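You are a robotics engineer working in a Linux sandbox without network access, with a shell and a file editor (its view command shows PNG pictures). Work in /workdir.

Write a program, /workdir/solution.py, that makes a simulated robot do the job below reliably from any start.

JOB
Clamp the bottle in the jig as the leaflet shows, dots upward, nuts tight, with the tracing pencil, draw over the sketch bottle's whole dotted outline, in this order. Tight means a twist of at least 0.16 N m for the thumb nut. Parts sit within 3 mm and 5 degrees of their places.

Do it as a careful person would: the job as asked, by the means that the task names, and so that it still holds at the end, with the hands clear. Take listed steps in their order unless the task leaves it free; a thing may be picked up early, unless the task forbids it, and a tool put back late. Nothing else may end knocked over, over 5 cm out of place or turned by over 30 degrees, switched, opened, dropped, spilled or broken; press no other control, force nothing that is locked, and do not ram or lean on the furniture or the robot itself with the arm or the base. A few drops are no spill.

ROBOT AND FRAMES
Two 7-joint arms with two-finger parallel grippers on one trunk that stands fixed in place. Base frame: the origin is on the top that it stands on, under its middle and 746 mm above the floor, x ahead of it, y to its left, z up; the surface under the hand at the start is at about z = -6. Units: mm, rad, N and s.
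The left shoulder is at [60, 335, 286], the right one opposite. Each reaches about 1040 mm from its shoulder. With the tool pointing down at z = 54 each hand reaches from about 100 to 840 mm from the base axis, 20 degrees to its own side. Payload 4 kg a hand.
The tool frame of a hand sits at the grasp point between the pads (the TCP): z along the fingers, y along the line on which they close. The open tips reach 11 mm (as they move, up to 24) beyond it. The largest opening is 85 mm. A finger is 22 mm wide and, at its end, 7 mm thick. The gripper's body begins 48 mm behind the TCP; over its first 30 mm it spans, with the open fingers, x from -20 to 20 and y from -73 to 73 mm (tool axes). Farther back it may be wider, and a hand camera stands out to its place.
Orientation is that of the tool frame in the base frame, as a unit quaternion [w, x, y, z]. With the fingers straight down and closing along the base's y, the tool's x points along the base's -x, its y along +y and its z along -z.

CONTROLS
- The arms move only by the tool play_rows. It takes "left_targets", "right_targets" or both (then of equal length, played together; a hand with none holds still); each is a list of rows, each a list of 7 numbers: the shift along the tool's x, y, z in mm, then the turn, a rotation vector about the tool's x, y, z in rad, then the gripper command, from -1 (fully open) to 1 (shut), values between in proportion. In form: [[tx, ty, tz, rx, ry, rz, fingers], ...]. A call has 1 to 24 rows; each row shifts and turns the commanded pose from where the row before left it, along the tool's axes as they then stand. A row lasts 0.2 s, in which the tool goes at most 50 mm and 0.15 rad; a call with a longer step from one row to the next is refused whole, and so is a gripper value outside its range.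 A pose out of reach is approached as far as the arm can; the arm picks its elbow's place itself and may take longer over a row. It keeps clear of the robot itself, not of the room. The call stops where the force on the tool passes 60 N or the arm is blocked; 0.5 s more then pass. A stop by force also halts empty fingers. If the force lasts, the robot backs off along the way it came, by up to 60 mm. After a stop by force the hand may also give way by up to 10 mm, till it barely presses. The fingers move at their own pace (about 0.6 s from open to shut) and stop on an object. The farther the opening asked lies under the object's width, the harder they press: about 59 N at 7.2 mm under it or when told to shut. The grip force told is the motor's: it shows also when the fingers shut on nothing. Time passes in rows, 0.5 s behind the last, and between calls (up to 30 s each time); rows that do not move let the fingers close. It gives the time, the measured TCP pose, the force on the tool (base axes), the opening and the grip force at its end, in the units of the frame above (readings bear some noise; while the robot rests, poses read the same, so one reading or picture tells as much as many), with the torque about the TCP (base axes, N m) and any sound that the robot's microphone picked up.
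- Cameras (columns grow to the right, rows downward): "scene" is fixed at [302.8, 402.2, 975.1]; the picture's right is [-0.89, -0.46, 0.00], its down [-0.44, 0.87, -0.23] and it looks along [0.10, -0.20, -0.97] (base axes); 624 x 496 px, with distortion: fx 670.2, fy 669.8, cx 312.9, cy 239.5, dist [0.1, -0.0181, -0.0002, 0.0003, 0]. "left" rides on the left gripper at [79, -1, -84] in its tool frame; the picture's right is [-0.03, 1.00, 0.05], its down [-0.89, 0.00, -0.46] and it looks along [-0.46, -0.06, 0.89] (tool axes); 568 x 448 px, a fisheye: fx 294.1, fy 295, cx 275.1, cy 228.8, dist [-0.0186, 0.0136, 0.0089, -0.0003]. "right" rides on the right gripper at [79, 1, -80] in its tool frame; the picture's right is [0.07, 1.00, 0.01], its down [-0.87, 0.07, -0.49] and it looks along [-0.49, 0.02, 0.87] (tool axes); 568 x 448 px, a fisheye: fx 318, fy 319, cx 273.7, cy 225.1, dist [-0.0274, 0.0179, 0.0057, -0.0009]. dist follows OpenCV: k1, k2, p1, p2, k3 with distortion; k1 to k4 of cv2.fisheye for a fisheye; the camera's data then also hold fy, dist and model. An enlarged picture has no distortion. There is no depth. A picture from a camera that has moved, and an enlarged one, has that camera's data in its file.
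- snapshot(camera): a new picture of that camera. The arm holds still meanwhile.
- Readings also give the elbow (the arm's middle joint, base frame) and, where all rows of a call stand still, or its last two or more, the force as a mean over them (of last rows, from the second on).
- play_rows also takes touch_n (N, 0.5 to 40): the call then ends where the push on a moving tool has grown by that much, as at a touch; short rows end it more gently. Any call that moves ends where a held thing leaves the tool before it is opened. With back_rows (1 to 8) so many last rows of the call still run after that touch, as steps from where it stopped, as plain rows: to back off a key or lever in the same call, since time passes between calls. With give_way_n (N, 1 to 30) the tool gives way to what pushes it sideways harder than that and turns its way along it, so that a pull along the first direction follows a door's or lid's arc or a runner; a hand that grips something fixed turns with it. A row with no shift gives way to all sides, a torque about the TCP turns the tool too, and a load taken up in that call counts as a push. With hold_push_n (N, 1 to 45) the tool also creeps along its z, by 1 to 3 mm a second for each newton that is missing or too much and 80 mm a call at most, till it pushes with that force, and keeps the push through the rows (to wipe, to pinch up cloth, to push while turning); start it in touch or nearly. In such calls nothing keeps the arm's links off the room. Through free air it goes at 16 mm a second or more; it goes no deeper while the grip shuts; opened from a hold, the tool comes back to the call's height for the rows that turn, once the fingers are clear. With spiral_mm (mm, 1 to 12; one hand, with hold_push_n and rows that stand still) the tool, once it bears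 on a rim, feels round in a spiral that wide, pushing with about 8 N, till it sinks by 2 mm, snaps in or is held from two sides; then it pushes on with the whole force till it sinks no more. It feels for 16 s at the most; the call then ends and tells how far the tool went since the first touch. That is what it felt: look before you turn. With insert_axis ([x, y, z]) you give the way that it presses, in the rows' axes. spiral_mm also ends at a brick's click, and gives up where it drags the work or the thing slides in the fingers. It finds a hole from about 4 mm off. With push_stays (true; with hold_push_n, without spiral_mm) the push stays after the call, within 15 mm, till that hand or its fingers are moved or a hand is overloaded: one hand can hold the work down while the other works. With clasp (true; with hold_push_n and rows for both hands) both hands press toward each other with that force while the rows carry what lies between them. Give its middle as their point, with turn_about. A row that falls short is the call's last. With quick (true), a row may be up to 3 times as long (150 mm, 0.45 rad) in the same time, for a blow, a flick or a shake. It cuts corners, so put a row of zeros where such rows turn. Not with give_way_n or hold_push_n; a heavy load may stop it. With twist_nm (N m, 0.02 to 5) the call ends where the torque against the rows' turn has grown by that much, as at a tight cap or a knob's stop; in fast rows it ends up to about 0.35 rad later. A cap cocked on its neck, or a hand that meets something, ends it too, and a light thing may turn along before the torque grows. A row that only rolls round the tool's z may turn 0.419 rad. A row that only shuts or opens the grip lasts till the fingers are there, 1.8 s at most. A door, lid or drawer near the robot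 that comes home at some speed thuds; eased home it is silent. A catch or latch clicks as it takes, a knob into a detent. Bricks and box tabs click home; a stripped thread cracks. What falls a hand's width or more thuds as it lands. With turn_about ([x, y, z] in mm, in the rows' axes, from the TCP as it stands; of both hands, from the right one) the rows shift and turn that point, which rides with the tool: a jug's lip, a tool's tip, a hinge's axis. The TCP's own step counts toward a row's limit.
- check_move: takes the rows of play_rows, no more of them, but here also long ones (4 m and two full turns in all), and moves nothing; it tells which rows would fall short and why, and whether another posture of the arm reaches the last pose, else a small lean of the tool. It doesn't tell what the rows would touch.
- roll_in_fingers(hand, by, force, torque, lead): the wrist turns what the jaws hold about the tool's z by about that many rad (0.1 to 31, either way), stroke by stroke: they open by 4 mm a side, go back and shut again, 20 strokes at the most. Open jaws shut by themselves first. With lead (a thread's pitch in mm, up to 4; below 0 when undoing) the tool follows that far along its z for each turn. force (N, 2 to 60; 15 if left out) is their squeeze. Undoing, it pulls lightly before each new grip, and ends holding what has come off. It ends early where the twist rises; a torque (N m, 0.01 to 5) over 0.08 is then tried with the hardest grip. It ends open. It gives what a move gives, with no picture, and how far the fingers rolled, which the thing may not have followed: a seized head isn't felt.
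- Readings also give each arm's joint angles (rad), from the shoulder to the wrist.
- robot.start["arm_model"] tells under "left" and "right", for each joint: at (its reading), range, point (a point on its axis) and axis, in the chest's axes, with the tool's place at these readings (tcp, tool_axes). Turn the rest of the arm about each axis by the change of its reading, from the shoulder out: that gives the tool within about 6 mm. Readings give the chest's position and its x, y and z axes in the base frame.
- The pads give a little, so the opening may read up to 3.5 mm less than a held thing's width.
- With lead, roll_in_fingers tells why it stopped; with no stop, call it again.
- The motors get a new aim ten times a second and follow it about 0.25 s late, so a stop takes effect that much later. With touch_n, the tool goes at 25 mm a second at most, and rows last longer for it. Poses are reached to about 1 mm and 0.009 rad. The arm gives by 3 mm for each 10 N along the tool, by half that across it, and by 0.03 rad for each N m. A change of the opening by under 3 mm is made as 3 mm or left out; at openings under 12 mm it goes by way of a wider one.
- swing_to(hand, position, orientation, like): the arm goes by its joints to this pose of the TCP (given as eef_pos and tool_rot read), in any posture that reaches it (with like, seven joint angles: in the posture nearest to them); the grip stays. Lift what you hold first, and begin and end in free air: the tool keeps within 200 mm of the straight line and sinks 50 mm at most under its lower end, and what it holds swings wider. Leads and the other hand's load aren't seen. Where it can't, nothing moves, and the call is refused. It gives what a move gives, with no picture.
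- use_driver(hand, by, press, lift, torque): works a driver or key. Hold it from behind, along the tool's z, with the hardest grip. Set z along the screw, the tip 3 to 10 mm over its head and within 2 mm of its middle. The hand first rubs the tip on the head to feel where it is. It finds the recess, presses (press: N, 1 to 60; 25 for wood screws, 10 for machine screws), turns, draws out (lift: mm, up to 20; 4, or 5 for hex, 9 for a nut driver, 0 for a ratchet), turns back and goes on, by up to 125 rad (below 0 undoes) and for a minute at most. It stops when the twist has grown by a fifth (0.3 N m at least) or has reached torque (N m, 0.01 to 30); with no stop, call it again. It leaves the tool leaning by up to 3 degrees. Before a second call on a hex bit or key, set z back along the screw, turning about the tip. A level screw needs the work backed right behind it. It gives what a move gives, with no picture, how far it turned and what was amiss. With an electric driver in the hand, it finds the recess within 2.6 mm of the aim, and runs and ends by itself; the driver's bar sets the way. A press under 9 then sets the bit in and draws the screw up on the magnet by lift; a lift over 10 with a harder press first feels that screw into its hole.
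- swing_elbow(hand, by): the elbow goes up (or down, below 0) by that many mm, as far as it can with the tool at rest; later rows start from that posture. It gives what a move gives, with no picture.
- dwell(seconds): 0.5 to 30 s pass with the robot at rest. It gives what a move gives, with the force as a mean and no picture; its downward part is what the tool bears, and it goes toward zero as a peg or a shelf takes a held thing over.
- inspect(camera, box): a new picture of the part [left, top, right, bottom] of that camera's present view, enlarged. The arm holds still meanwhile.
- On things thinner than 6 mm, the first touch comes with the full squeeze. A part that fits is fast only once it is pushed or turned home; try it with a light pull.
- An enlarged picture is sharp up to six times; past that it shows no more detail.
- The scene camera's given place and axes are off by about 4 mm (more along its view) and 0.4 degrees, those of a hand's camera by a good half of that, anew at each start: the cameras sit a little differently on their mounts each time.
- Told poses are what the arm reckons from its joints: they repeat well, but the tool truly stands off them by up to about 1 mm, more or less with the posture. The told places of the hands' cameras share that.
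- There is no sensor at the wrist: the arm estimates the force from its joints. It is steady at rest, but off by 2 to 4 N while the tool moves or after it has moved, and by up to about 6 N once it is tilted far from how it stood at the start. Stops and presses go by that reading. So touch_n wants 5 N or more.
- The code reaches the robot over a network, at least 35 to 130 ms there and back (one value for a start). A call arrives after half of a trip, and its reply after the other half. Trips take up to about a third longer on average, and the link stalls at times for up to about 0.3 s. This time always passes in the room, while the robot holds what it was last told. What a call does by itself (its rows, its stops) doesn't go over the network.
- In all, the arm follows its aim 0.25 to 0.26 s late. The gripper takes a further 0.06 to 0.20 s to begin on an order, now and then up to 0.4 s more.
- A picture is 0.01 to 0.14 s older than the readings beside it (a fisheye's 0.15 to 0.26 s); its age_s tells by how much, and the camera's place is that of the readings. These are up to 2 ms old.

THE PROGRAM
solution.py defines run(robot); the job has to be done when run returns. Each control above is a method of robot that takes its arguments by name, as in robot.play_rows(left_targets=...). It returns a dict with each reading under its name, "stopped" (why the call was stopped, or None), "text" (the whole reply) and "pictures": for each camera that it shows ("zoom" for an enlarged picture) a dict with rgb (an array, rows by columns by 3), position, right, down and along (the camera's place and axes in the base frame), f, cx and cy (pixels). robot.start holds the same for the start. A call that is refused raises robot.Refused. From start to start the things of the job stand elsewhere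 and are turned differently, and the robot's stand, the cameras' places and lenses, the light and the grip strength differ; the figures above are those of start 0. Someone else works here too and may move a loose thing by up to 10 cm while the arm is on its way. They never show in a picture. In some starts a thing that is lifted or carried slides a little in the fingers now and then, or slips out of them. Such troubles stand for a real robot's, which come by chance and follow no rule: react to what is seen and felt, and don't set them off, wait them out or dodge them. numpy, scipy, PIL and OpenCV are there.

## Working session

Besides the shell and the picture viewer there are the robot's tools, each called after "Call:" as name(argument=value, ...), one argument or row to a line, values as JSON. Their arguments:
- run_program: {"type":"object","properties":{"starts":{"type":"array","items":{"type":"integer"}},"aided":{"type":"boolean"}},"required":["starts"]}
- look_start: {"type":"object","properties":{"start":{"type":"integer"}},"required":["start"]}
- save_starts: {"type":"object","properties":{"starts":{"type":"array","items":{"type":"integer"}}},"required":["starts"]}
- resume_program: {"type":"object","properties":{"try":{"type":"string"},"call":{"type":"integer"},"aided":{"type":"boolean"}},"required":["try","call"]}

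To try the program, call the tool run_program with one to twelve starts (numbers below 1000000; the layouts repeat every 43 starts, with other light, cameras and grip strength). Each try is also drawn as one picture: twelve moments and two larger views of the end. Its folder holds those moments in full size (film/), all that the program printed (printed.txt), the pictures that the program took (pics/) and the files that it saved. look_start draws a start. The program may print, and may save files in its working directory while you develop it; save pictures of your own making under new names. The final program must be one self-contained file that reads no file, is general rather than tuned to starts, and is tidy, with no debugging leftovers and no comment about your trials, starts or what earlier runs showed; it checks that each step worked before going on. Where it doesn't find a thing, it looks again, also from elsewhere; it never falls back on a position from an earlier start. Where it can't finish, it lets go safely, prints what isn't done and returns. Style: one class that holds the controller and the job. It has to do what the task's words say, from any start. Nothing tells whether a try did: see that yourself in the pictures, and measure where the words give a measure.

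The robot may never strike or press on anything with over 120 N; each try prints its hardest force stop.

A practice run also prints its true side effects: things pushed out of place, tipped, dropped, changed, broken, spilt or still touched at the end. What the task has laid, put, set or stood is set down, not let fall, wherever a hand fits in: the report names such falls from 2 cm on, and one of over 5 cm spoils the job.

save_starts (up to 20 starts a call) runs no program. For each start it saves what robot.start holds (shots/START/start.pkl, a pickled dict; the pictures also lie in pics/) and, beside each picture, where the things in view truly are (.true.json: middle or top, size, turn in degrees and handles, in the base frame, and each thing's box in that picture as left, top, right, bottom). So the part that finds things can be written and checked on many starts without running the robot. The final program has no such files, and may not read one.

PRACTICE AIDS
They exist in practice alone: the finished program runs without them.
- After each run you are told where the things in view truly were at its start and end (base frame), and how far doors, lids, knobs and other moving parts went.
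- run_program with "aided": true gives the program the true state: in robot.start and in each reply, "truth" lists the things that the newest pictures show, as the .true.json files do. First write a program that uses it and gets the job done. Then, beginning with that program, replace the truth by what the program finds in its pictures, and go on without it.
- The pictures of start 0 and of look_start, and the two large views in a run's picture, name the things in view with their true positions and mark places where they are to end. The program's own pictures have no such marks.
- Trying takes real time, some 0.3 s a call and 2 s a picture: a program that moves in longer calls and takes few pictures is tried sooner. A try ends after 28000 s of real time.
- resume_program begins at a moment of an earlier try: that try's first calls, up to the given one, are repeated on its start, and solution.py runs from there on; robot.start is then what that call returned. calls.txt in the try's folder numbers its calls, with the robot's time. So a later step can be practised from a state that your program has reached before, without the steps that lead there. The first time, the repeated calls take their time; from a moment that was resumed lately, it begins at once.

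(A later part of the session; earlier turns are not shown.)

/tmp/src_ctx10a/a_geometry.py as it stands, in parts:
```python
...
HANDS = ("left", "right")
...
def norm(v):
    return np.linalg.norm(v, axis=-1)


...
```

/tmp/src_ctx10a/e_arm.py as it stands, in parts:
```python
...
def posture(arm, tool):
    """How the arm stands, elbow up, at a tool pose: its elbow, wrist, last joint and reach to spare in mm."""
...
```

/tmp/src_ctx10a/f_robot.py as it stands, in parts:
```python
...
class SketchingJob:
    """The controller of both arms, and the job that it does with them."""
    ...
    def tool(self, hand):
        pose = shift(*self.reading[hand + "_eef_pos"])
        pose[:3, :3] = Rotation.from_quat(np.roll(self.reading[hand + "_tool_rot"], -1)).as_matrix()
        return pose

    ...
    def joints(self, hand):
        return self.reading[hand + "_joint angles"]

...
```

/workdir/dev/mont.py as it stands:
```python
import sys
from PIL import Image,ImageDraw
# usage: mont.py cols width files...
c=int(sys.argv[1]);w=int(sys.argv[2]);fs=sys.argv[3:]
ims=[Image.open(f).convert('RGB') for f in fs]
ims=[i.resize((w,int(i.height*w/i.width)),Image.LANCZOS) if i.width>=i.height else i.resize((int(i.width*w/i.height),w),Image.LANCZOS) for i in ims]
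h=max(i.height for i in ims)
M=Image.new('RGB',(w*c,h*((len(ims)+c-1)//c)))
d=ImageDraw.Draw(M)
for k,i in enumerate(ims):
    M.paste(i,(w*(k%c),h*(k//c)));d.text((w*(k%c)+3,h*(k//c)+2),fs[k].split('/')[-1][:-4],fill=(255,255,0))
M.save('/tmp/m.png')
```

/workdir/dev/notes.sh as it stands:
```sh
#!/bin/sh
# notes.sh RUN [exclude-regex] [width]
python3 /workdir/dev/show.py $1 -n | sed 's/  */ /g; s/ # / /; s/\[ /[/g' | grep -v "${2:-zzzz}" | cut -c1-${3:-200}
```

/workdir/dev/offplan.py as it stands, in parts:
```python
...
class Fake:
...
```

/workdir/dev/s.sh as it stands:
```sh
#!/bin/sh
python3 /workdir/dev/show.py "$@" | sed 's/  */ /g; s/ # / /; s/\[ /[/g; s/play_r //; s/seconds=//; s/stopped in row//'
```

```bash
cd /workdir/dev && cat kin.py && cat offplan.py | head -60
```

```text
from offplan import *
import traceback
class Kin:
    """kinematic stand-in"""
    class Refused(Exception):pass
    def __init__(s,i):s.start=pickle.load(open(f'/workdir/shots/{i}/start.pkl','rb'));s.r={k:v for k,v in s.start.items() if k!='pictures'};s.r['stopped']=None;s.t=0;s.worst=(99,None)
    def play_rows(s,left_targets=None,right_targets=None,**kw):
        h='left' if left_targets else 'right';rows=left_targets or right_targets;j=s.j;T=j.aims[h];s.t+=.5+.2*len(rows)
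        for r in rows:
            assert norm(np.array(r[:3]))<50.01 and norm(np.array(r[3:6]))<.1501
            T=T@shift(*r[:3])@turn(r[3:6]);p=posture(j.arms[h],T)
            if p['spare']<0 or abs(p['roll'])>j.arms[h]['limits'][6]:j.log.append('REACH(%s %s)'%(j.step[:5]+j.step[-16:],'far' if p['spare']<0 else 'roll'))
            c=clearance(j.arms[h],T,j.opening(h),np.vstack([j.trunk,j.other_arm(h)]))
            if c<s.worst[0]:s.worst=(round(c),j.step[:12],'trunk' if clearance(j.arms[h],T,j.opening(h),j.trunk)==c else 'arm','>'.join(f.name for f in traceback.extract_stack()[-7:-3]))
        s.r=dict(s.r);s.r[h+'_eef_pos']=T[:3,3];s.r[h+'_tool_rot']=np.roll(Rotation.from_matrix(T[:3,:3]).as_quat(),1);s.r[h+'_elbow']=p['elbow'];s.r[h+'_joint angles']=[0]*6+[p['roll']]
        o=(1-r[6])*42.5;near=[j.held[h][0]] if h in j.held else [n for n,P in j.poses.items() if 'grips' in SHAPES[n] and min(norm((P@g)[:3,3]-T[:3,3]) for _,g,_ in SHAPES[n]['grips']+turning_grips(n,P))<8]
        s.r[h+'_opening']=max([o]+[40 if n==JIG else np.ptp(carried(j.held[h][1] if h in j.held else inverse(T)@j.poses[n],SHAPES[n]['skin'])[:,1]) for n in near]);return s.r
    def dwell(s,seconds):s.t+=seconds;return s.r
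    def check_move(s,**k):return {'text':'ok'}
    def swing_elbow(s,hand,by):
        s.r=dict(s.r);s.r[hand+'_elbow']=posture(s.j.arms[hand],s.j.tool(hand))['elbow'];return s.r
class Blind(SketchingJob):
    def note(s,*a):
        if a[0] in('relay','shift'):s.log.append('%s %s %.0f'%a[:3])
        if a[0]=='TROUBLE':s.log.append(f'[{s.step[:5]+s.step[-16:]}: {a[1][-24:]}]');s.dump()
        if a[0]=='screw':s.info.append('%s%.0f/%d/%s'%(a[1][0],a[2],a[3],'B' if a[4][2]>80 else 'P'))
        if a[0]=='draw':s.info.append('%s%.0f'%(a[1][0],a[2]))
    def sight(s,*a,**k):return True
    def fit_in_hand(s,h,l=0):pass
    def survey(s):pass
    def search(s,n):s.lost.pop(n)
    def nut_height(s,h,n):return 0
    def tighten(s,h,n,a):s.move(h,s.poses[JIG]@a[-1])
    def trace_outline(s,h,*a):
        for p in DRAWING_BOUNDS[:4]:s.move(h,s.tip_to(h,np.subtract(p,[0,0,60.5])))
    def align_bottle(s,*a):
        s.poses[BOTTLE]=s.poses[JIG]@shift(z=60.5);s.look_down_on(carried(s.poses[BOTTLE],(25,0,26)));s.turn_bottle(1,.09)
    def holding(s,h,H):s.last=h,s.poses[JIG]@H[0][1];return super().holding(h,H)
    def press_on(s,h,g):
        s.move(h,g)
        if 'trac' in s.step:s.info.append('PRESS')
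        return True
    def grip_bottle(s,h,g,w):s.move(h,g);return True
    def dump(s):
        if sum(l[0]=='[' for l in s.log)==1:pickle.dump({k:v for k,v in vars(s).items() if k!='robot'},open(s.file,'wb'))
    def travel(s,h,g):s.last=h,g;super().travel(h,g)
def one(a):
    i,seed=a;t=time.time();R=Kin(i);j=R.j=Blind(R);j.reading=R.r;j.log=[];j.info=[];set_truth(j,lay.truth(i));rng=np.random.default_rng(seed*100+i)
    if LEAFLET not in j.poses:j.poses[LEAFLET]=LEAF17
    if seed:
        for n in rng.permutation([JIG,JIG,BELLY_CHOCK,NECK_CHOCK,BAR,*NUTS,BOTTLE,PENCIL])[:3]:
            grp={BOTTLE:[BOTTLE,REST],PENCIL:[PENCIL,PENCIL_BLOCK]}.get(n,[n])
            if any(g not in j.poses for g in grp):continue
            for _ in range(30):
                D=shift(*unit(rng.normal(size=2))*rng.uniform(30,100));S=j.kit_spheres(grp);S=S[S[:,2]<150]
                P=np.vstack([carried(D@j.poses[g],SHAPES[g]['skin']) for g in grp])
                if (cKDTree(P[:,:2]).query(S[:,:2])[0]-S[:,3]).min()>15 and norm(j.poses[JIG][:2,3]-(D@j.poses[n])[:2,3])>110*(n!=JIG):
                    for g in grp:j.poses[g]=D@j.poses[g]
                    break
    j.file=f'/tmp/fail{i}_{seed}.pkl'
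    for n in KIT:
        if n not in j.poses:j.poses[n]=flat_pose(*j.free_spots(n)[-1],j.table,0)@stances(n,0)[0][0];j.move_record(n,j.poses[n])
    if seed>=100:
        n=KIT[1+(i+seed)%6];S=[s for s,_ in stances(n,1)[::2]];F=j.free_spots(n);k=rng.integers(len(S));j.log.append(f'upset {n} {k}')
        j.poses[n]=flat_pose(*F[rng.integers(len(F))],j.table,rng.uniform(0,7))@S[k]
    for j.step,step in j.steps():
        if j.attempt(step):j.log.append('FAIL');break
    log=[l+'*%d'%j.log.count(l)*(j.log.count(l)>1) for l in dict.fromkeys(j.log)]
    return f'{i}/{seed} sim {R.t:.0f} cpu {time.time()-t:.0f} {" ".join(j.info)} worst {R.worst if R.worst[0]<-8 else R.worst[0]} '+' '.join(log[:4]+log[4:][-1:]),bool(log) or R.worst[0]<3
LEAF17=pickle.load(open('/workdir/dev/leaf17.pkl','rb'))
if __name__=='__main__':
    from multiprocessing import Pool
    seed=int(sys.argv[1]);ids=list(map(int,sys.argv[2:]))
    with Pool(2) as p:
        for s,bad in p.imap(one,[(i,seed) for i in ids or range(43)]):
            if 1:print(s,flush=True)
import sys,pickle,time;sys.path.insert(0,'/workdir/dev')
from vz import *
G=lib();globals().update(G)
np.set_printoptions(precision=2,suppress=True,linewidth=200)
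import lay
exec(open('/workdir/dev/exp_head.py').read().split('import lay')[1])
class Fake:
    def __init__(s,i):s.start=pickle.load(open(f'/workdir/shots/{i}/start.pkl','rb'))
def job(i):
    j=SketchingJob(Fake(i));j.reading=dict(j.reading);set_truth(j,lay.truth(i));return j
def load_job(f):
    st=pickle.load(open('/workdir/runs/'+f,'rb'));j=SketchingJob.__new__(SketchingJob);R=Fake(0);R.start=st.pop('start');st.pop('x');vars(j).update(st);j.robot=R;j.note=print;return j
def put(j,h,T):
    j.aims[h]=T;p=posture(j.arms[h],T);j.reading[h+'_eef_pos']=T[:3,3];j.reading[h+'_tool_rot']=np.roll(Rotation.from_matrix(T[:3,:3]).as_quat(),1)
    j.reading[h+'_elbow']=p['elbow'];j.reading[h+'_joint angles']=[0]*6+[p['roll']]
if __name__=='__main__':
  for i in map(int,sys.argv[1:]) if sys.argv[1:] else range(43):
    t=time.time();j=job(i);out=[]
    for h in HANDS:
        H=j.choose_home(h);out.append('stay' if H is j.aims[h] else '%4.1f'%yaw_of(H));put(j,h,H)
    for n in(BELLY_CHOCK,NECK_CHOCK,BOTTLE,BAR,*NUTS,PENCIL):
        if n not in j.poses:out.append('   ???  ');continue
        p=j.plan(n,j.poses[n],*j.seats(n))
        if 'hand' not in p:out.append('  NONE  ');j.poses[n]=j.seats(n)[0][0]
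        else:
            out.append('%s%3.0f/%.1f'%(p['hand'][0].upper() if p['gape']>10 else p['hand'][0],p['merit'],np.arccos(min(1,-p['grip'][2,2]))));j.poses[n]=p['place'];j.busy=p['hand']
        j.fitted.append(n)
    print('%2d'%i,*out,'%.0fs'%(time.time()-t))
```

```bash
cd /workdir/dev && export OMP_NUM_THREADS=1 && cat > /tmp/t1.py <<'E'
import sys;sys.path.insert(0,'/workdir/dev')
from offplan import *
for i in range(43):
    j=SketchingJob(Fake(i))
    for h in HANDS:
        q=np.array(j.joints(h));p=posture(j.arms[h],j.tool(h));d=norm(p['elbow']-j.reading[h+'_elbow'])
        if abs(q[6]-p['roll'])>.5 or abs(p['roll'])>2.85 or d>150:print(i,h,q,'roll %.2f'%p['roll'],'elbow off %.0f'%d,j.tool(h)[:3,3],'lim',j.arms[h]['limits'][6],j.arms[h]['roll_sense'])
print(j.arms['left']['limits'])
E
python3 /tmp/t1.py; ./s.sh 040_start303 30 42 -j | cut -c1-230
```

```text
1 right [-0.84  0.64 -1.54  1.6   0.64  1.52  2.42] roll 3.10 elbow off 218 [ 447.3 -309.2  308.4] lim 3.05433 -1.0
2 right [ 1.03  0.48  1.61  1.84 -0.49  1.35 -2.44] roll -3.05 elbow off 184 [ 410.8 -355.7  273.4] lim 3.05433 -1.0
6 right [-0.53  0.74 -1.14  1.38  0.67  1.44  2.54] roll 3.09 elbow off 176 [ 551.8 -297.5  252.9] lim 3.05433 -1.0
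9 right [ 0.47  0.7   1.12  1.4  -0.62  1.43 -2.5 ] roll -3.00 elbow off 157 [ 561.4 -396.7  248.2] lim 3.05433 -1.0
13 left [ 0.44  0.45  1.    1.61 -0.39  1.29 -2.52] roll -2.90 elbow off 112 [483.9 425.9 264.6] lim 3.05433 1.0
14 left [-0.33  0.56 -0.93  1.53  0.46  1.28  2.48] roll 2.91 elbow off 131 [498.1 217.1 250.5] lim 3.05433 1.0
16 left [-0.5   0.46 -1.    1.53  0.39  1.37  2.6 ] roll 2.99 elbow off 122 [477.1 260.5 295.2] lim 3.05433 1.0
17 left [ 0.16  0.29  0.53  1.64 -0.15  1.26 -2.75] roll -2.89 elbow off 41 [459.9 425.9 281.4] lim 3.05433 1.0
20 right [ 2.05 -0.53  1.25  1.74  0.5   1.58  2.3 ] roll 2.98 elbow off 215 [ 370.3 -273.4  348.4] lim 3.05433 -1.0
21 right [-0.58  0.55 -1.27  1.44  0.52  1.53  2.48] roll 2.99 elbow off 164 [ 478.2 -258.2  328.5] lim 3.05433 -1.0
23 left [-0.32  0.16 -0.7   1.66  0.11  1.36  2.74] roll 2.87 elbow off 41 [398.9 229.1 327.5] lim 3.05433 1.0
29 left [-1.88 -0.71 -1.04  1.58 -0.64  1.9  -2.4 ] roll 2.92 elbow off 300 [362.4 258.4 389.9] lim 3.05433 1.0
29 right [ 0.71  0.54  1.14  1.64 -0.51  1.29 -2.62] roll -3.11 elbow off 147 [ 498.7 -334.9  244.2] lim 3.05433 -1.0
30 right [ 0.9   0.41  1.61  1.78 -0.42  1.39 -2.34] roll -2.86 elbow off 161 [ 397.9 -419.4  301.1] lim 3.05433 -1.0
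32 right [ 0.59  0.52  1.17  1.7  -0.5   1.26 -2.46] roll -2.95 elbow off 147 [ 477.4 -402.6  241. ] lim 3.05433 -1.0
41 right [-0.4   0.57 -1.09  1.45  0.51  1.42  2.44] roll 2.91 elbow off 149 [ 497.7 -218.7  290.8] lim 3.05433 -1.0
[3.05 2.2  3.05 2.53 3.05 2.04 3.05]
30 try sketch bottle 0.27 306 [492.06 114.67 33.22] [0. -0. 1.] pics/034_zoom.png
30 identify sketch bottle 0.16
30 identify tracing pencil 0.0
30 identify clamp bar 0.0
31 try second thumb nut 0.9 151 [467.19 212.07 -6. ] [-0. 0. 1.] pics/035_zoom.png
32 try second thumb nut 0.75 32 [78.38 151.44 -6. ] [-0. 0. 1.] pics/037_zoom.png
32 identify second thumb nut 0.74
33 r t30.3 [431.4,-309.5,272.1] F[1.8,0.6,1.0] o85.2/0 q[-0.87,0.74,-1.65,1.74,0.75,1.50,3.06]
34 swing_ r by=139.95972712958576 t31.2 [431.6,-309.4,272.0] F[1.7,0.7,0.8] o85.2/0 q[-0.87,0.74,-1.64,1.74,0.74,1.50,3.06] {'right hand out of reach, approached as far as the arm can': 'row 1'}
35 r t33.0 [367.7,-300.1,275.4] F[1.0,0.6,-0.3] o85.2/0 q[-0.64,1.22,-2.27,1.90,0.94,2.05,3.06] {'right hand out of reach, approached as far as the arm can': 'row 6 (row 6: joint 6, 7 at its end (1 is at the shoulder); short by 8.
36 swing_ r by=311.06634096190896 t34.0 [367.6,-300.1,275.9] F[1.5,0.3,-0.3] o85.2/0 q[-0.64,1.22,-2.27,1.90,0.94,2.05,3.06] {'right hand out of reach, approached as far as the arm can': 'row 1'}
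37 r t35.5 [286.7,-304.3,291.3] F[1.8,-0.3,0.2] o85.2/0 q[-0.69,1.12,-2.41,2.05,0.72,1.99,2.97]
38 swing_ r by=268.6036810601863 t36.6 [286.7,-304.4,291.4] F[2.6,0.9,-0.3] o85.2/0 q[-0.76,1.08,-2.37,2.04,0.72,1.93,3.06] {'right hand out of reach, approached as far as the arm can': 'row 1'}
39 dwell r 0.5 t37.7 [286.7,-304.3,291.3] F[2.6,0.8,-0.3] o85.2/0 q[-0.76,1.08,-2.37,2.04,0.72,1.93,3.06]
40 look right [288.22 -294.81 -6. ] pics/046_right.png
42 calibrate right 0.620350677822936
```

```bash
cd /workdir/dev && export OMP_NUM_THREADS=1 && ./notes.sh 040_start309 "try|sight|skin| tip |touch" 170 | sed -n '/STEP tracing/,$p' | head -90
```

```text
863 STEP tracing the outline 1259
864 saved tra.pkl
868 sight jig base 0.78 [-1.93 0.71 0.5 ] [0. 0. 0.34]
870 sight jig base 0.77 [0.03 0.05 -0.07] [0. 0. 0.]
871 sight sketch bottle 0.99 [0.94 -0.32 0.95] [-0. 0. 0.05]
872 skin pics/930_zoom.png
872 bottle 44 0.6 -5.1
885 sight jig base 0.85 [0.22 -0.4 0.25] [0. 0. -0.02]
887 sight jig base 0.86 [-0.01 0.04 -0.03] [0. 0. -0.]
888 sight sketch bottle 0.99 [2.11 0.03 0.99] [-0. 0. 0.06]
889 skin pics/947_zoom.png
889 bottle 44 -0.6 -0.4
889 plan tracing pencil -4.849400296145994 right 20
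896 sight tracing pencil 0.97 [-3.04 1.68 -0. ] [0. 0. -0.]
898 sight tracing pencil 0.94 [0.03 -0. -0. ] [0. 0. -0.]
905 draw right -4.7352523462401095 [-0.47 -0.19 -0.86] [0.3 0.08 -0.95] [-17.52 -0.72 68.62] 45.239999999999995
910 sight jig base 0.71 [-0.05 0.43 -0.22] [0. 0. 0.05]
912 sight jig base 0.72 [0.04 -0.05 0.04] [0. 0. 0.03]
928 hold [-0.4 1.1 1.1] [-0.14 -0.09 0.24] 47.3
931 tip pics/990_zoom.png [287. 289.]
932 skin pics/991_zoom.png
932 register [0.17 -0.77 0.09 0.12 -0.72 -0.28] [0.07 -0.03 68.21] [-0.99 -0.1 ]
956 touch [-1.6 -1.6 -1.5 -1.2 -1.3 -1.2 -1.2 -1.6 -1.6 -1.6 -0.9 -0.9 -0.9 -1.2 -1.2 -1.3 -1.2 -1.2 -0.8 -0.9 -0.9 1.5 1.5] -1.1
960 tip pics/1020_zoom.png [288. 285.]
961 skin pics/1021_zoom.png
961 register [0.01 0.19 -0.14 0.04 0.17 -0.06] [0.67 0.05 67.15] [-0.87 0.16]
970 touch [-0.3 -0.3 -0. -0. 0.2 0.2 2.4 2.6] 0.3
995 trace 3 [2.6 2.2 2.4 -1. 2.9 0.4 2.8 2.5 2.5 3.8 1.9 2. 2.7 3.2 2.7 3.8 3.4 4. 3.7 3.2 3.1 2.1 2.4 2.2 2. 2. ]
996 miss [0.34 0.8 1.28]
1000 tip pics/1060_zoom.png [288. 248.]
1001 skin pics/1061_zoom.png
1001 register [-3.1 -0.93 -1.36 -3.13 -0.9 -1.37] [3.88 -0.23 67.36] [-0.94 0.22]
1001 blank 604
1012 touch [-0.6 -0.6 -0.5 -1. -1. -1.1 -0.9 -1. 1.3 1.3] 0.2
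1038 trace 1 [2.6 1.4 2.1 2.1 2.3 1.9 2.5 2.5 5. 3. 2.8 2.5 1.2 2.3 2.1 2.7 2.1 4.1 4.2 4.2 3.9 0.1 1.8 1.5 1.4 1.9 2.4]
1039 miss [0.17 0.45 0.95]
1043 tip pics/1104_zoom.png [288. 275.]
1044 skin pics/1105_zoom.png
1044 register [-1.12 -0.13 -0.07 -1.18 -0.08 -0.35] [4.79 -0.05 67.53] [-0.96 -0.07]
1044 blank 385
1056 touch [-0.2 -0.3 -0.1 -0.1 0. -0.1 -0.2 0.7 0.5 2.4 3.2] -0.4
1075 trace 5 [2.6 2.8 2.3 1.9 1.7 1. 3.3 3.2 -0.5 4.5 5. 3.7 2.8 -1.1 2.1 3.9 4.7 3.1 2.3 2.9]
1076 miss [0.29 0.76 1.09]
1080 tip pics/1141_zoom.png [288. 285.]
1081 skin pics/1142_zoom.png
1081 register [1.23 1.14 -0.36 1.25 1.11 -0.35] [5.05 -0.05 67.14] [0.76 -0.11]
1081 blank 385
1090 touch [-1.4 -1.3 -1.4 -0.9 -0.9 -1. 1.3 1.5] 0.3
1107 trace 9 [2.6 1.2 3.7 1.9 2.2 0.9 4.5 1.7 5.3 3.1 0.8 2.3 3.3 2.7 3.4 3.7 2.6 2.4]
1108 miss [0.27 0.44 0.57]
1112 tip pics/1174_zoom.png [289. 285.]
1113 skin pics/1175_zoom.png
1113 register [-0.08 -0.21 0.33 -0.12 -0.18 0.23] [4.93 0.03 67.43] [0.57 -0.14]
1113 blank 272
1125 touch [-1.4 -1.4 -1.7 -1.6 -1.6 -1.4 -1.4 -0.7 -0.7 1.3 1.3] -0.5
1149 trace 4 [2.6 1.4 0.7 2.4 1.9 3.1 3.9 4. 3.3 2.6 3.4 2.9 3.7 4. 3.8 2.2 3.2 2.6 2.3 2.1 2.1 2.8 3.2 1.7 2.5]
1150 miss [0.4 0.65 0.93]
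1154 tip pics/1216_zoom.png [289. 278.]
1155 skin pics/1217_zoom.png
1155 register [-2. -1.19 -0.1 -2.01 -1.19 -0.04] [5.77 -0.02 66.94] [-1.2 0.01]
1155 blank 272
1167 touch [-1.6 -1.6 -2. -2.2 -2.3 -2.4 -1.6 -1.8 -1.8 0.4 0.2] -0.2
1191 trace 6 [2.6 3.8 1.6 1.8 2.1 1.8 2.3 2.4 3.5 3.8 3.9 2.1 2.3 3.9 1.4 3.1 4.3 4.4 1.2 2.5 1.7 2.8 3.4 3.6 2.2]
1192 miss [0.23 0.43 0.81]
1196 tip pics/1259_zoom.png [290. 278.]
1197 skin pics/1260_zoom.png
1197 register [-0.49 -0.12 -0.12 -0.54 -0.07 -0.23] [6.46 0.01 66.65] [-1.15 -0.06]
1197 blank 271
1207 touch [-0.3 -0.4 -1. -1. -1. 0.2 0.3 1.8 1.7] -0.0
1225 trace 4 [2.6 1.8 1.7 1.6 2.3 1.3 3.4 1.4 6.2 5.9 4.9 -1.5 -0.6 4.9 3.8 1.7 2.1 2.6 3.2]
1226 miss [0.24 0.57 0.98]
1230 tip pics/1293_zoom.png [287. 284.]
1231 skin pics/1294_zoom.png
1231 register [0.11 0.32 -0.53 0.09 0.33 -0.73] [6.58 0.02 66.6 ] [-0.68 -0.22]
1231 blank 147
1241 touch [-1.3 -1.2 -1.4 -1.1 0.2 0.3 0.3 1.6 1.7] 0.9
1259 trace 6 [2.6 1.3 3.9 2.7 3.6 1.8 1.6 3.2 2.5 1.6 2.5 1.4 2.4 3.1 2.8 2.8 2.2 2.2 2.6]
1260 miss [0.23 0.41 0.5 ]
1264 tip pics/1327_zoom.png [287. 285.]
1265 skin pics/1328_zoom.png
1265 register [0.15 -0.14 0.43 0.1 -0.09 0.47] [6.04 0.03 67.59] [-0.76 0.04]
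1265 blank 147
1278 touch [-2. -2.1 -2.5 -2.5 -2.5 -2.5 -2.5 -2.5 -2.4 -2.5 -0.1 0.4] -1.3
1301 trace 8 [3.6 2.2 2.8 2.7 4.6 3.9 3.8 3.4 2.8 3.1 4. 4.2 3.6 3.3 3.7 5.2 4.3 5.1 4.8 3. 3.6 4. 4.7 3.6]
1302 miss [0.47 0.81 1.33]
1306 tip pics/1370_zoom.png [287. 258.]
1307 skin pics/1371_zoom.png
1307 register [-2.1 -0.61 -1.16 -2.09 -0.62 -1.21] [9.11 -0.17 66.06] [-0.72 -0.14]
1307 blank 147
1316 touch [-0.9 -0.8 -0.9 -0.9 0.2 0.1 2.3 2. ] 0.6
```

```bash
cd /workdir/dev && python3 mont.py 3 600 $(for s in 309 314 319 301 304 320; do ls -v ../runs/040_start$s/skin*.png | tail -1; done); for s in 301 304 309 311 314 319 320 322 337 339 342; do echo $s $(./notes.sh 040_start$s | grep -E "STEP (trac|putt)" | awk '{print $NF}'); done
```

```text
301 1059 1476
304 1078 1560
309 1259 1865 2309
311 1096 1513
314 1156 1584
319 1202 1644
320 1060 1543
322 1199 1294 1389 1839
337 1230 1661
339 955 1358
342 1163 1630
```

View /tmp/m.png

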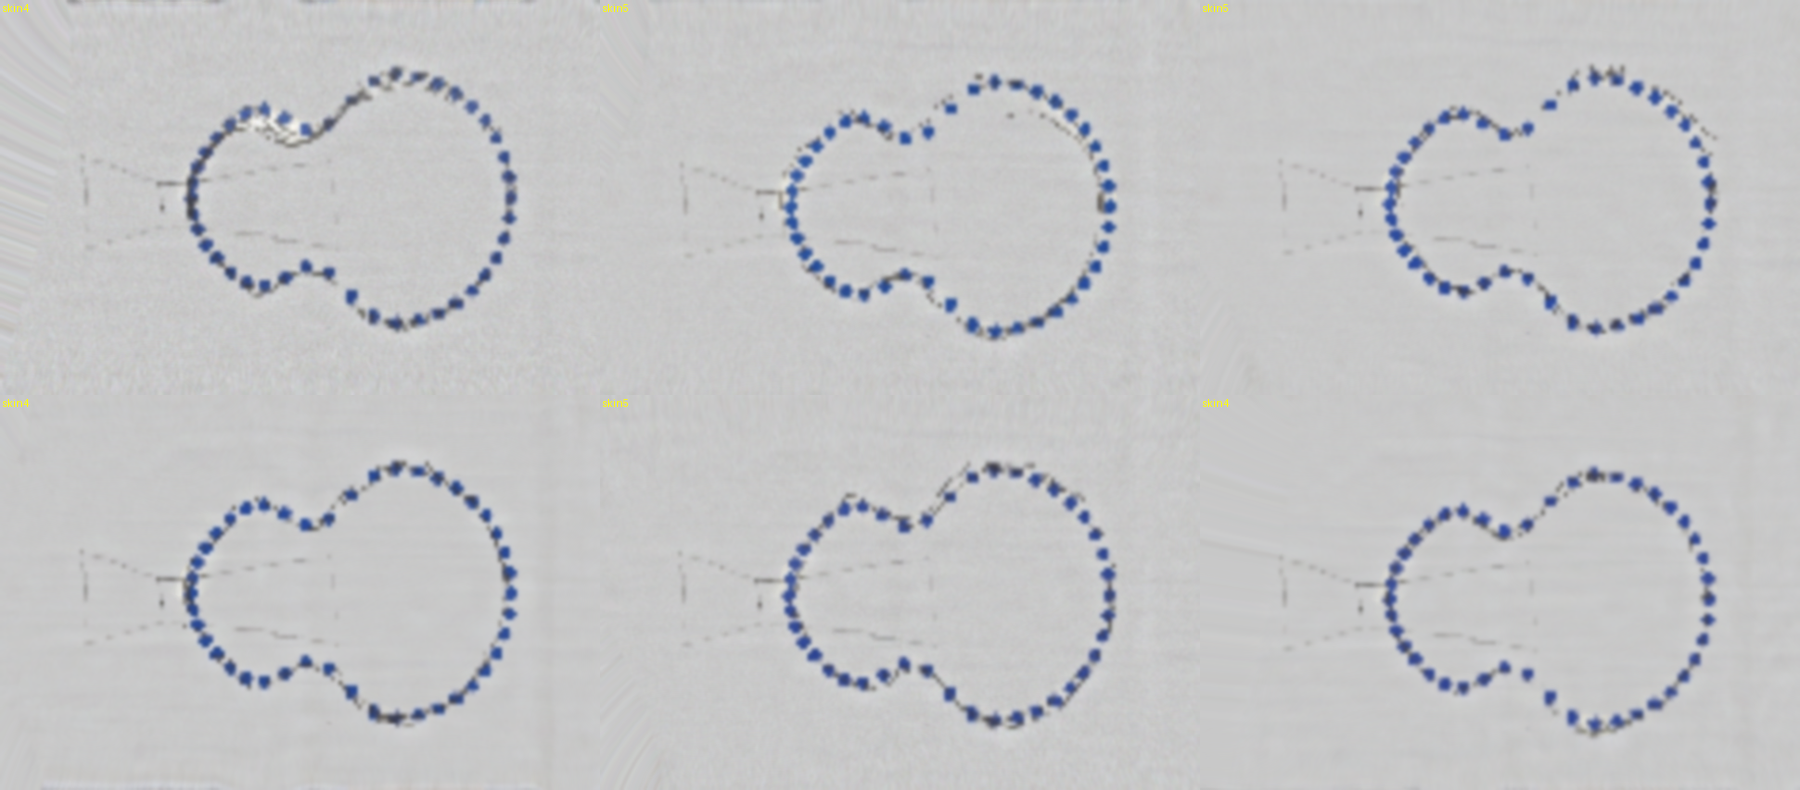

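```bash
cd /workdir/dev && export OMP_NUM_THREADS=1 && for s in 301 304 309 311 314 319 320 322 337 339 342; do echo "$s stuck: $(./notes.sh 040_start$s | grep ' trace ' | awk '$3>9{printf "%s ",$3}')  reg: $(./notes.sh 040_start$s | grep ' register ' | tr -d '[]' | awk '{a=sqrt($3*$3+$4*$4);b=sqrt($6*$6+$7*$7);printf "%.1f ",(a>b?a:b)}') swivel: $(./notes.sh 040_start$s | grep ' register ' | tr -d '[]' | awk '{printf "%.0f ",$9}')"; done; for s in 301 309 311 322 337 342; do echo == $s; ./notes.sh 040_start$s "zzz" 130 | grep -B3 -A1 TROUBLE | grep -v saved | head -24; done
```

```text
301 stuck:   reg: 1.7 0.5 0.2 0.1 0.6 0.3 0.5 0.4 0.9 0.3  swivel: 7 8 8 8 8 9 8 8 8 8 
304 stuck:   reg: 0.9 0.7 0.5 0.3 0.6 1.6 0.2 2.5 0.8 1.2 0.8  swivel: 13 14 14 15 15 15 15 15 15 16 16 
309 stuck:   reg: 0.8 0.2 3.3 1.2 1.7 0.2 2.3 0.5 0.3 0.2 2.2 0.6 5.8 3.9 0.2 0.9 0.1 1.4 1.6 1.3 0.4 2.1 1.3 1.0 0.3  swivel: 0 1 4 5 5 5 6 6 7 6 9 9 16 20 20 0 -0 1 3 3 3 5 6 6 6 
311 stuck:   reg: 1.4 1.4 0.5 0.4 0.6 0.8 0.4 0.5 0.8 0.9 0.1  swivel: 0 0 0 1 1 1 1 1 1 2 2 
314 stuck:   reg: 1.5 0.2 0.8 0.3 5.2 1.1 0.8 0.1 1.3 0.5  swivel: 1 1 1 0 6 7 7 7 8 8 
319 stuck: 155   reg: 0.8 0.2 0.2 0.5 1.0 0.4 0.6 0.4 0.7 0.2  swivel: 1 2 2 2 2 2 2 2 2 2 
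320 stuck:   reg: 2.2 0.2 0.2 0.1 0.3 0.1 0.3 0.1 0.4 0.3  swivel: 8 8 8 8 9 9 9 9 9 8 
322 stuck:   reg: 0.7 0.3 0.4 0.3 0.6 0.5 1.1 0.4 0.9 0.2  swivel: 0 -0 -0 -0 0 0 0 0 0 0 
337 stuck:   reg: 2.0 0.4 0.3 0.2 0.1 0.1 0.3 0.3 0.2 0.4  swivel: 0 1 0 1 1 1 1 1 1 1 
339 stuck:   reg: 1.7 0.4 0.4 0.3 1.1 0.2 0.9 0.3 0.6 0.6  swivel: 2 2 2 2 2 3 2 2 3 3 
342 stuck:   reg: 1.5 0.3 0.1 0.3 0.4 0.3 0.3 0.3 0.5 0.8  swivel: -1 -0 0 0 0 0 0 -0 0 0 
== 301
246 plan first thumb nut 27.831317810544704 left 20
253 sight first thumb nut 1.0 [0.12 0.87 0. ] [-0. 0. -0.]
255 sight first thumb nut 1.0 [-0.01 -0.02 -0. ] [-0. 0. -0.]
266 TROUBLE the fingers missed the first thumb nut
== 309
353 sight jig base 0.76 [-1.16 -0.33 1.31] [-0. 0. 0.1]
355 sight jig base 0.79 [-0.14 -0.03 0.04] [0. 0. 0.]
356 nut 0.9677819431939294 [-65.01 37.02 90.77]
364 TROUBLE the work can't be held still
--
371 sight jig base 0.71 [-1.19 2.08 3.67] [0. 0. -0.07]
373 sight jig base 0.58 [0.29 0.03 0.07] [0. 0. 0.03]
374 nut 0.33094265481213575 [-65. 37. 88.59]
374 TROUBLE the first thumb nut isn't seen on its stud
--
398 sight jig base 0.7 [4.6 -0.14 -0.48] [-0. 0. -0.08]
400 sight jig base 0.66 [0.02 0.05 0.1 ] [-0. 0. 0.03]
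401 nut 0.11675270427355953 [-65. 37. 88.36]
401 TROUBLE the first thumb nut isn't seen on its stud
--
1437 tip pics/1502_zoom.png [288. 286.]
1438 skin pics/1503_zoom.png
1438 register [-0.24 0.02 0.11 -0.23 0.02 -0.09] [20.5 0.12 62.56] [-0.99 -0.26]
1451 TROUBLE a part of the outline isn't drawn over
== 311
55 STEP fitting the belly chock 67
56 plan belly chock 14.0 right 20
61 TROUBLE there is no clear way for the right hand
63 STEP fitting the belly chock 92
63 plan belly chock 9.012584679763094 right 20
68 TROUBLE there is no clear way for the right hand
== 322
905 draw left -1.5071209582060874 [0.48 -0. -0.88] [-0.3 -0.4 -0.87] [74.52 3.43 67.89] 52.0
910 sight jig base 0.88 [-0.61 1.44 -0.95] [-0. 0. -0.19]
912 sight jig base 0.86 [-0.48 -0.34 0.7 ] [-0. 0. 0.05]
912 TROUBLE the work can't be held still
--
971 draw left -12.031797740142736 [0.48 -0. -0.88] [-0.3 -0.4 -0.87] [74.52 3.43 67.89] 52.0
981 sight jig base 0.92 [-0.86 0.92 -0.21] [0. -0. -0.05]
983 sight jig base 0.92 [0.15 0.01 0.26] [0. -0. 0.01]
983 TROUBLE the work can't be held still
== 337
111 plan neck chock 19.159317112179593 left 20
120 sight neck chock 0.89 [-0.42 0.37 -0.51] [-0. 0. -0.06]
122 sight neck chock 0.88 [-0. -0.03 0.04] [-0. 0. 0.01]
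130 TROUBLE the neck chock slipped out of the fingers
--
437 sight jig base 0.49 [1.03 0.02 0.19] [-0. -0. -0.02]
439 sight jig base 0.78 [-2.55 -0.1 -0.29] [-0. -0. 0.04]
440 nut 0.2994448385611158 [-65. 37. 92.33]
440 TROUBLE the first thumb nut isn't seen on its stud
--
719 tight 0.29517552593574126 -1.8952187869163026
719 STEP tightening the second thumb nut 878
719 screw right -5.803670168698456 5 [-107.38 45. 42.49]
725 TROUBLE the left hand was stopped on its way
== 342
302 plan first thumb nut 27.0 right 20
321 sight first thumb nut 0.96 [0.45 -0.67 0. ] [-0. -0. -0.]
323 sight first thumb nut 0.96 [0.02 0.01 -0. ] [-0. -0. -0.]
325 TROUBLE something is in the way of the first thumb nut
```

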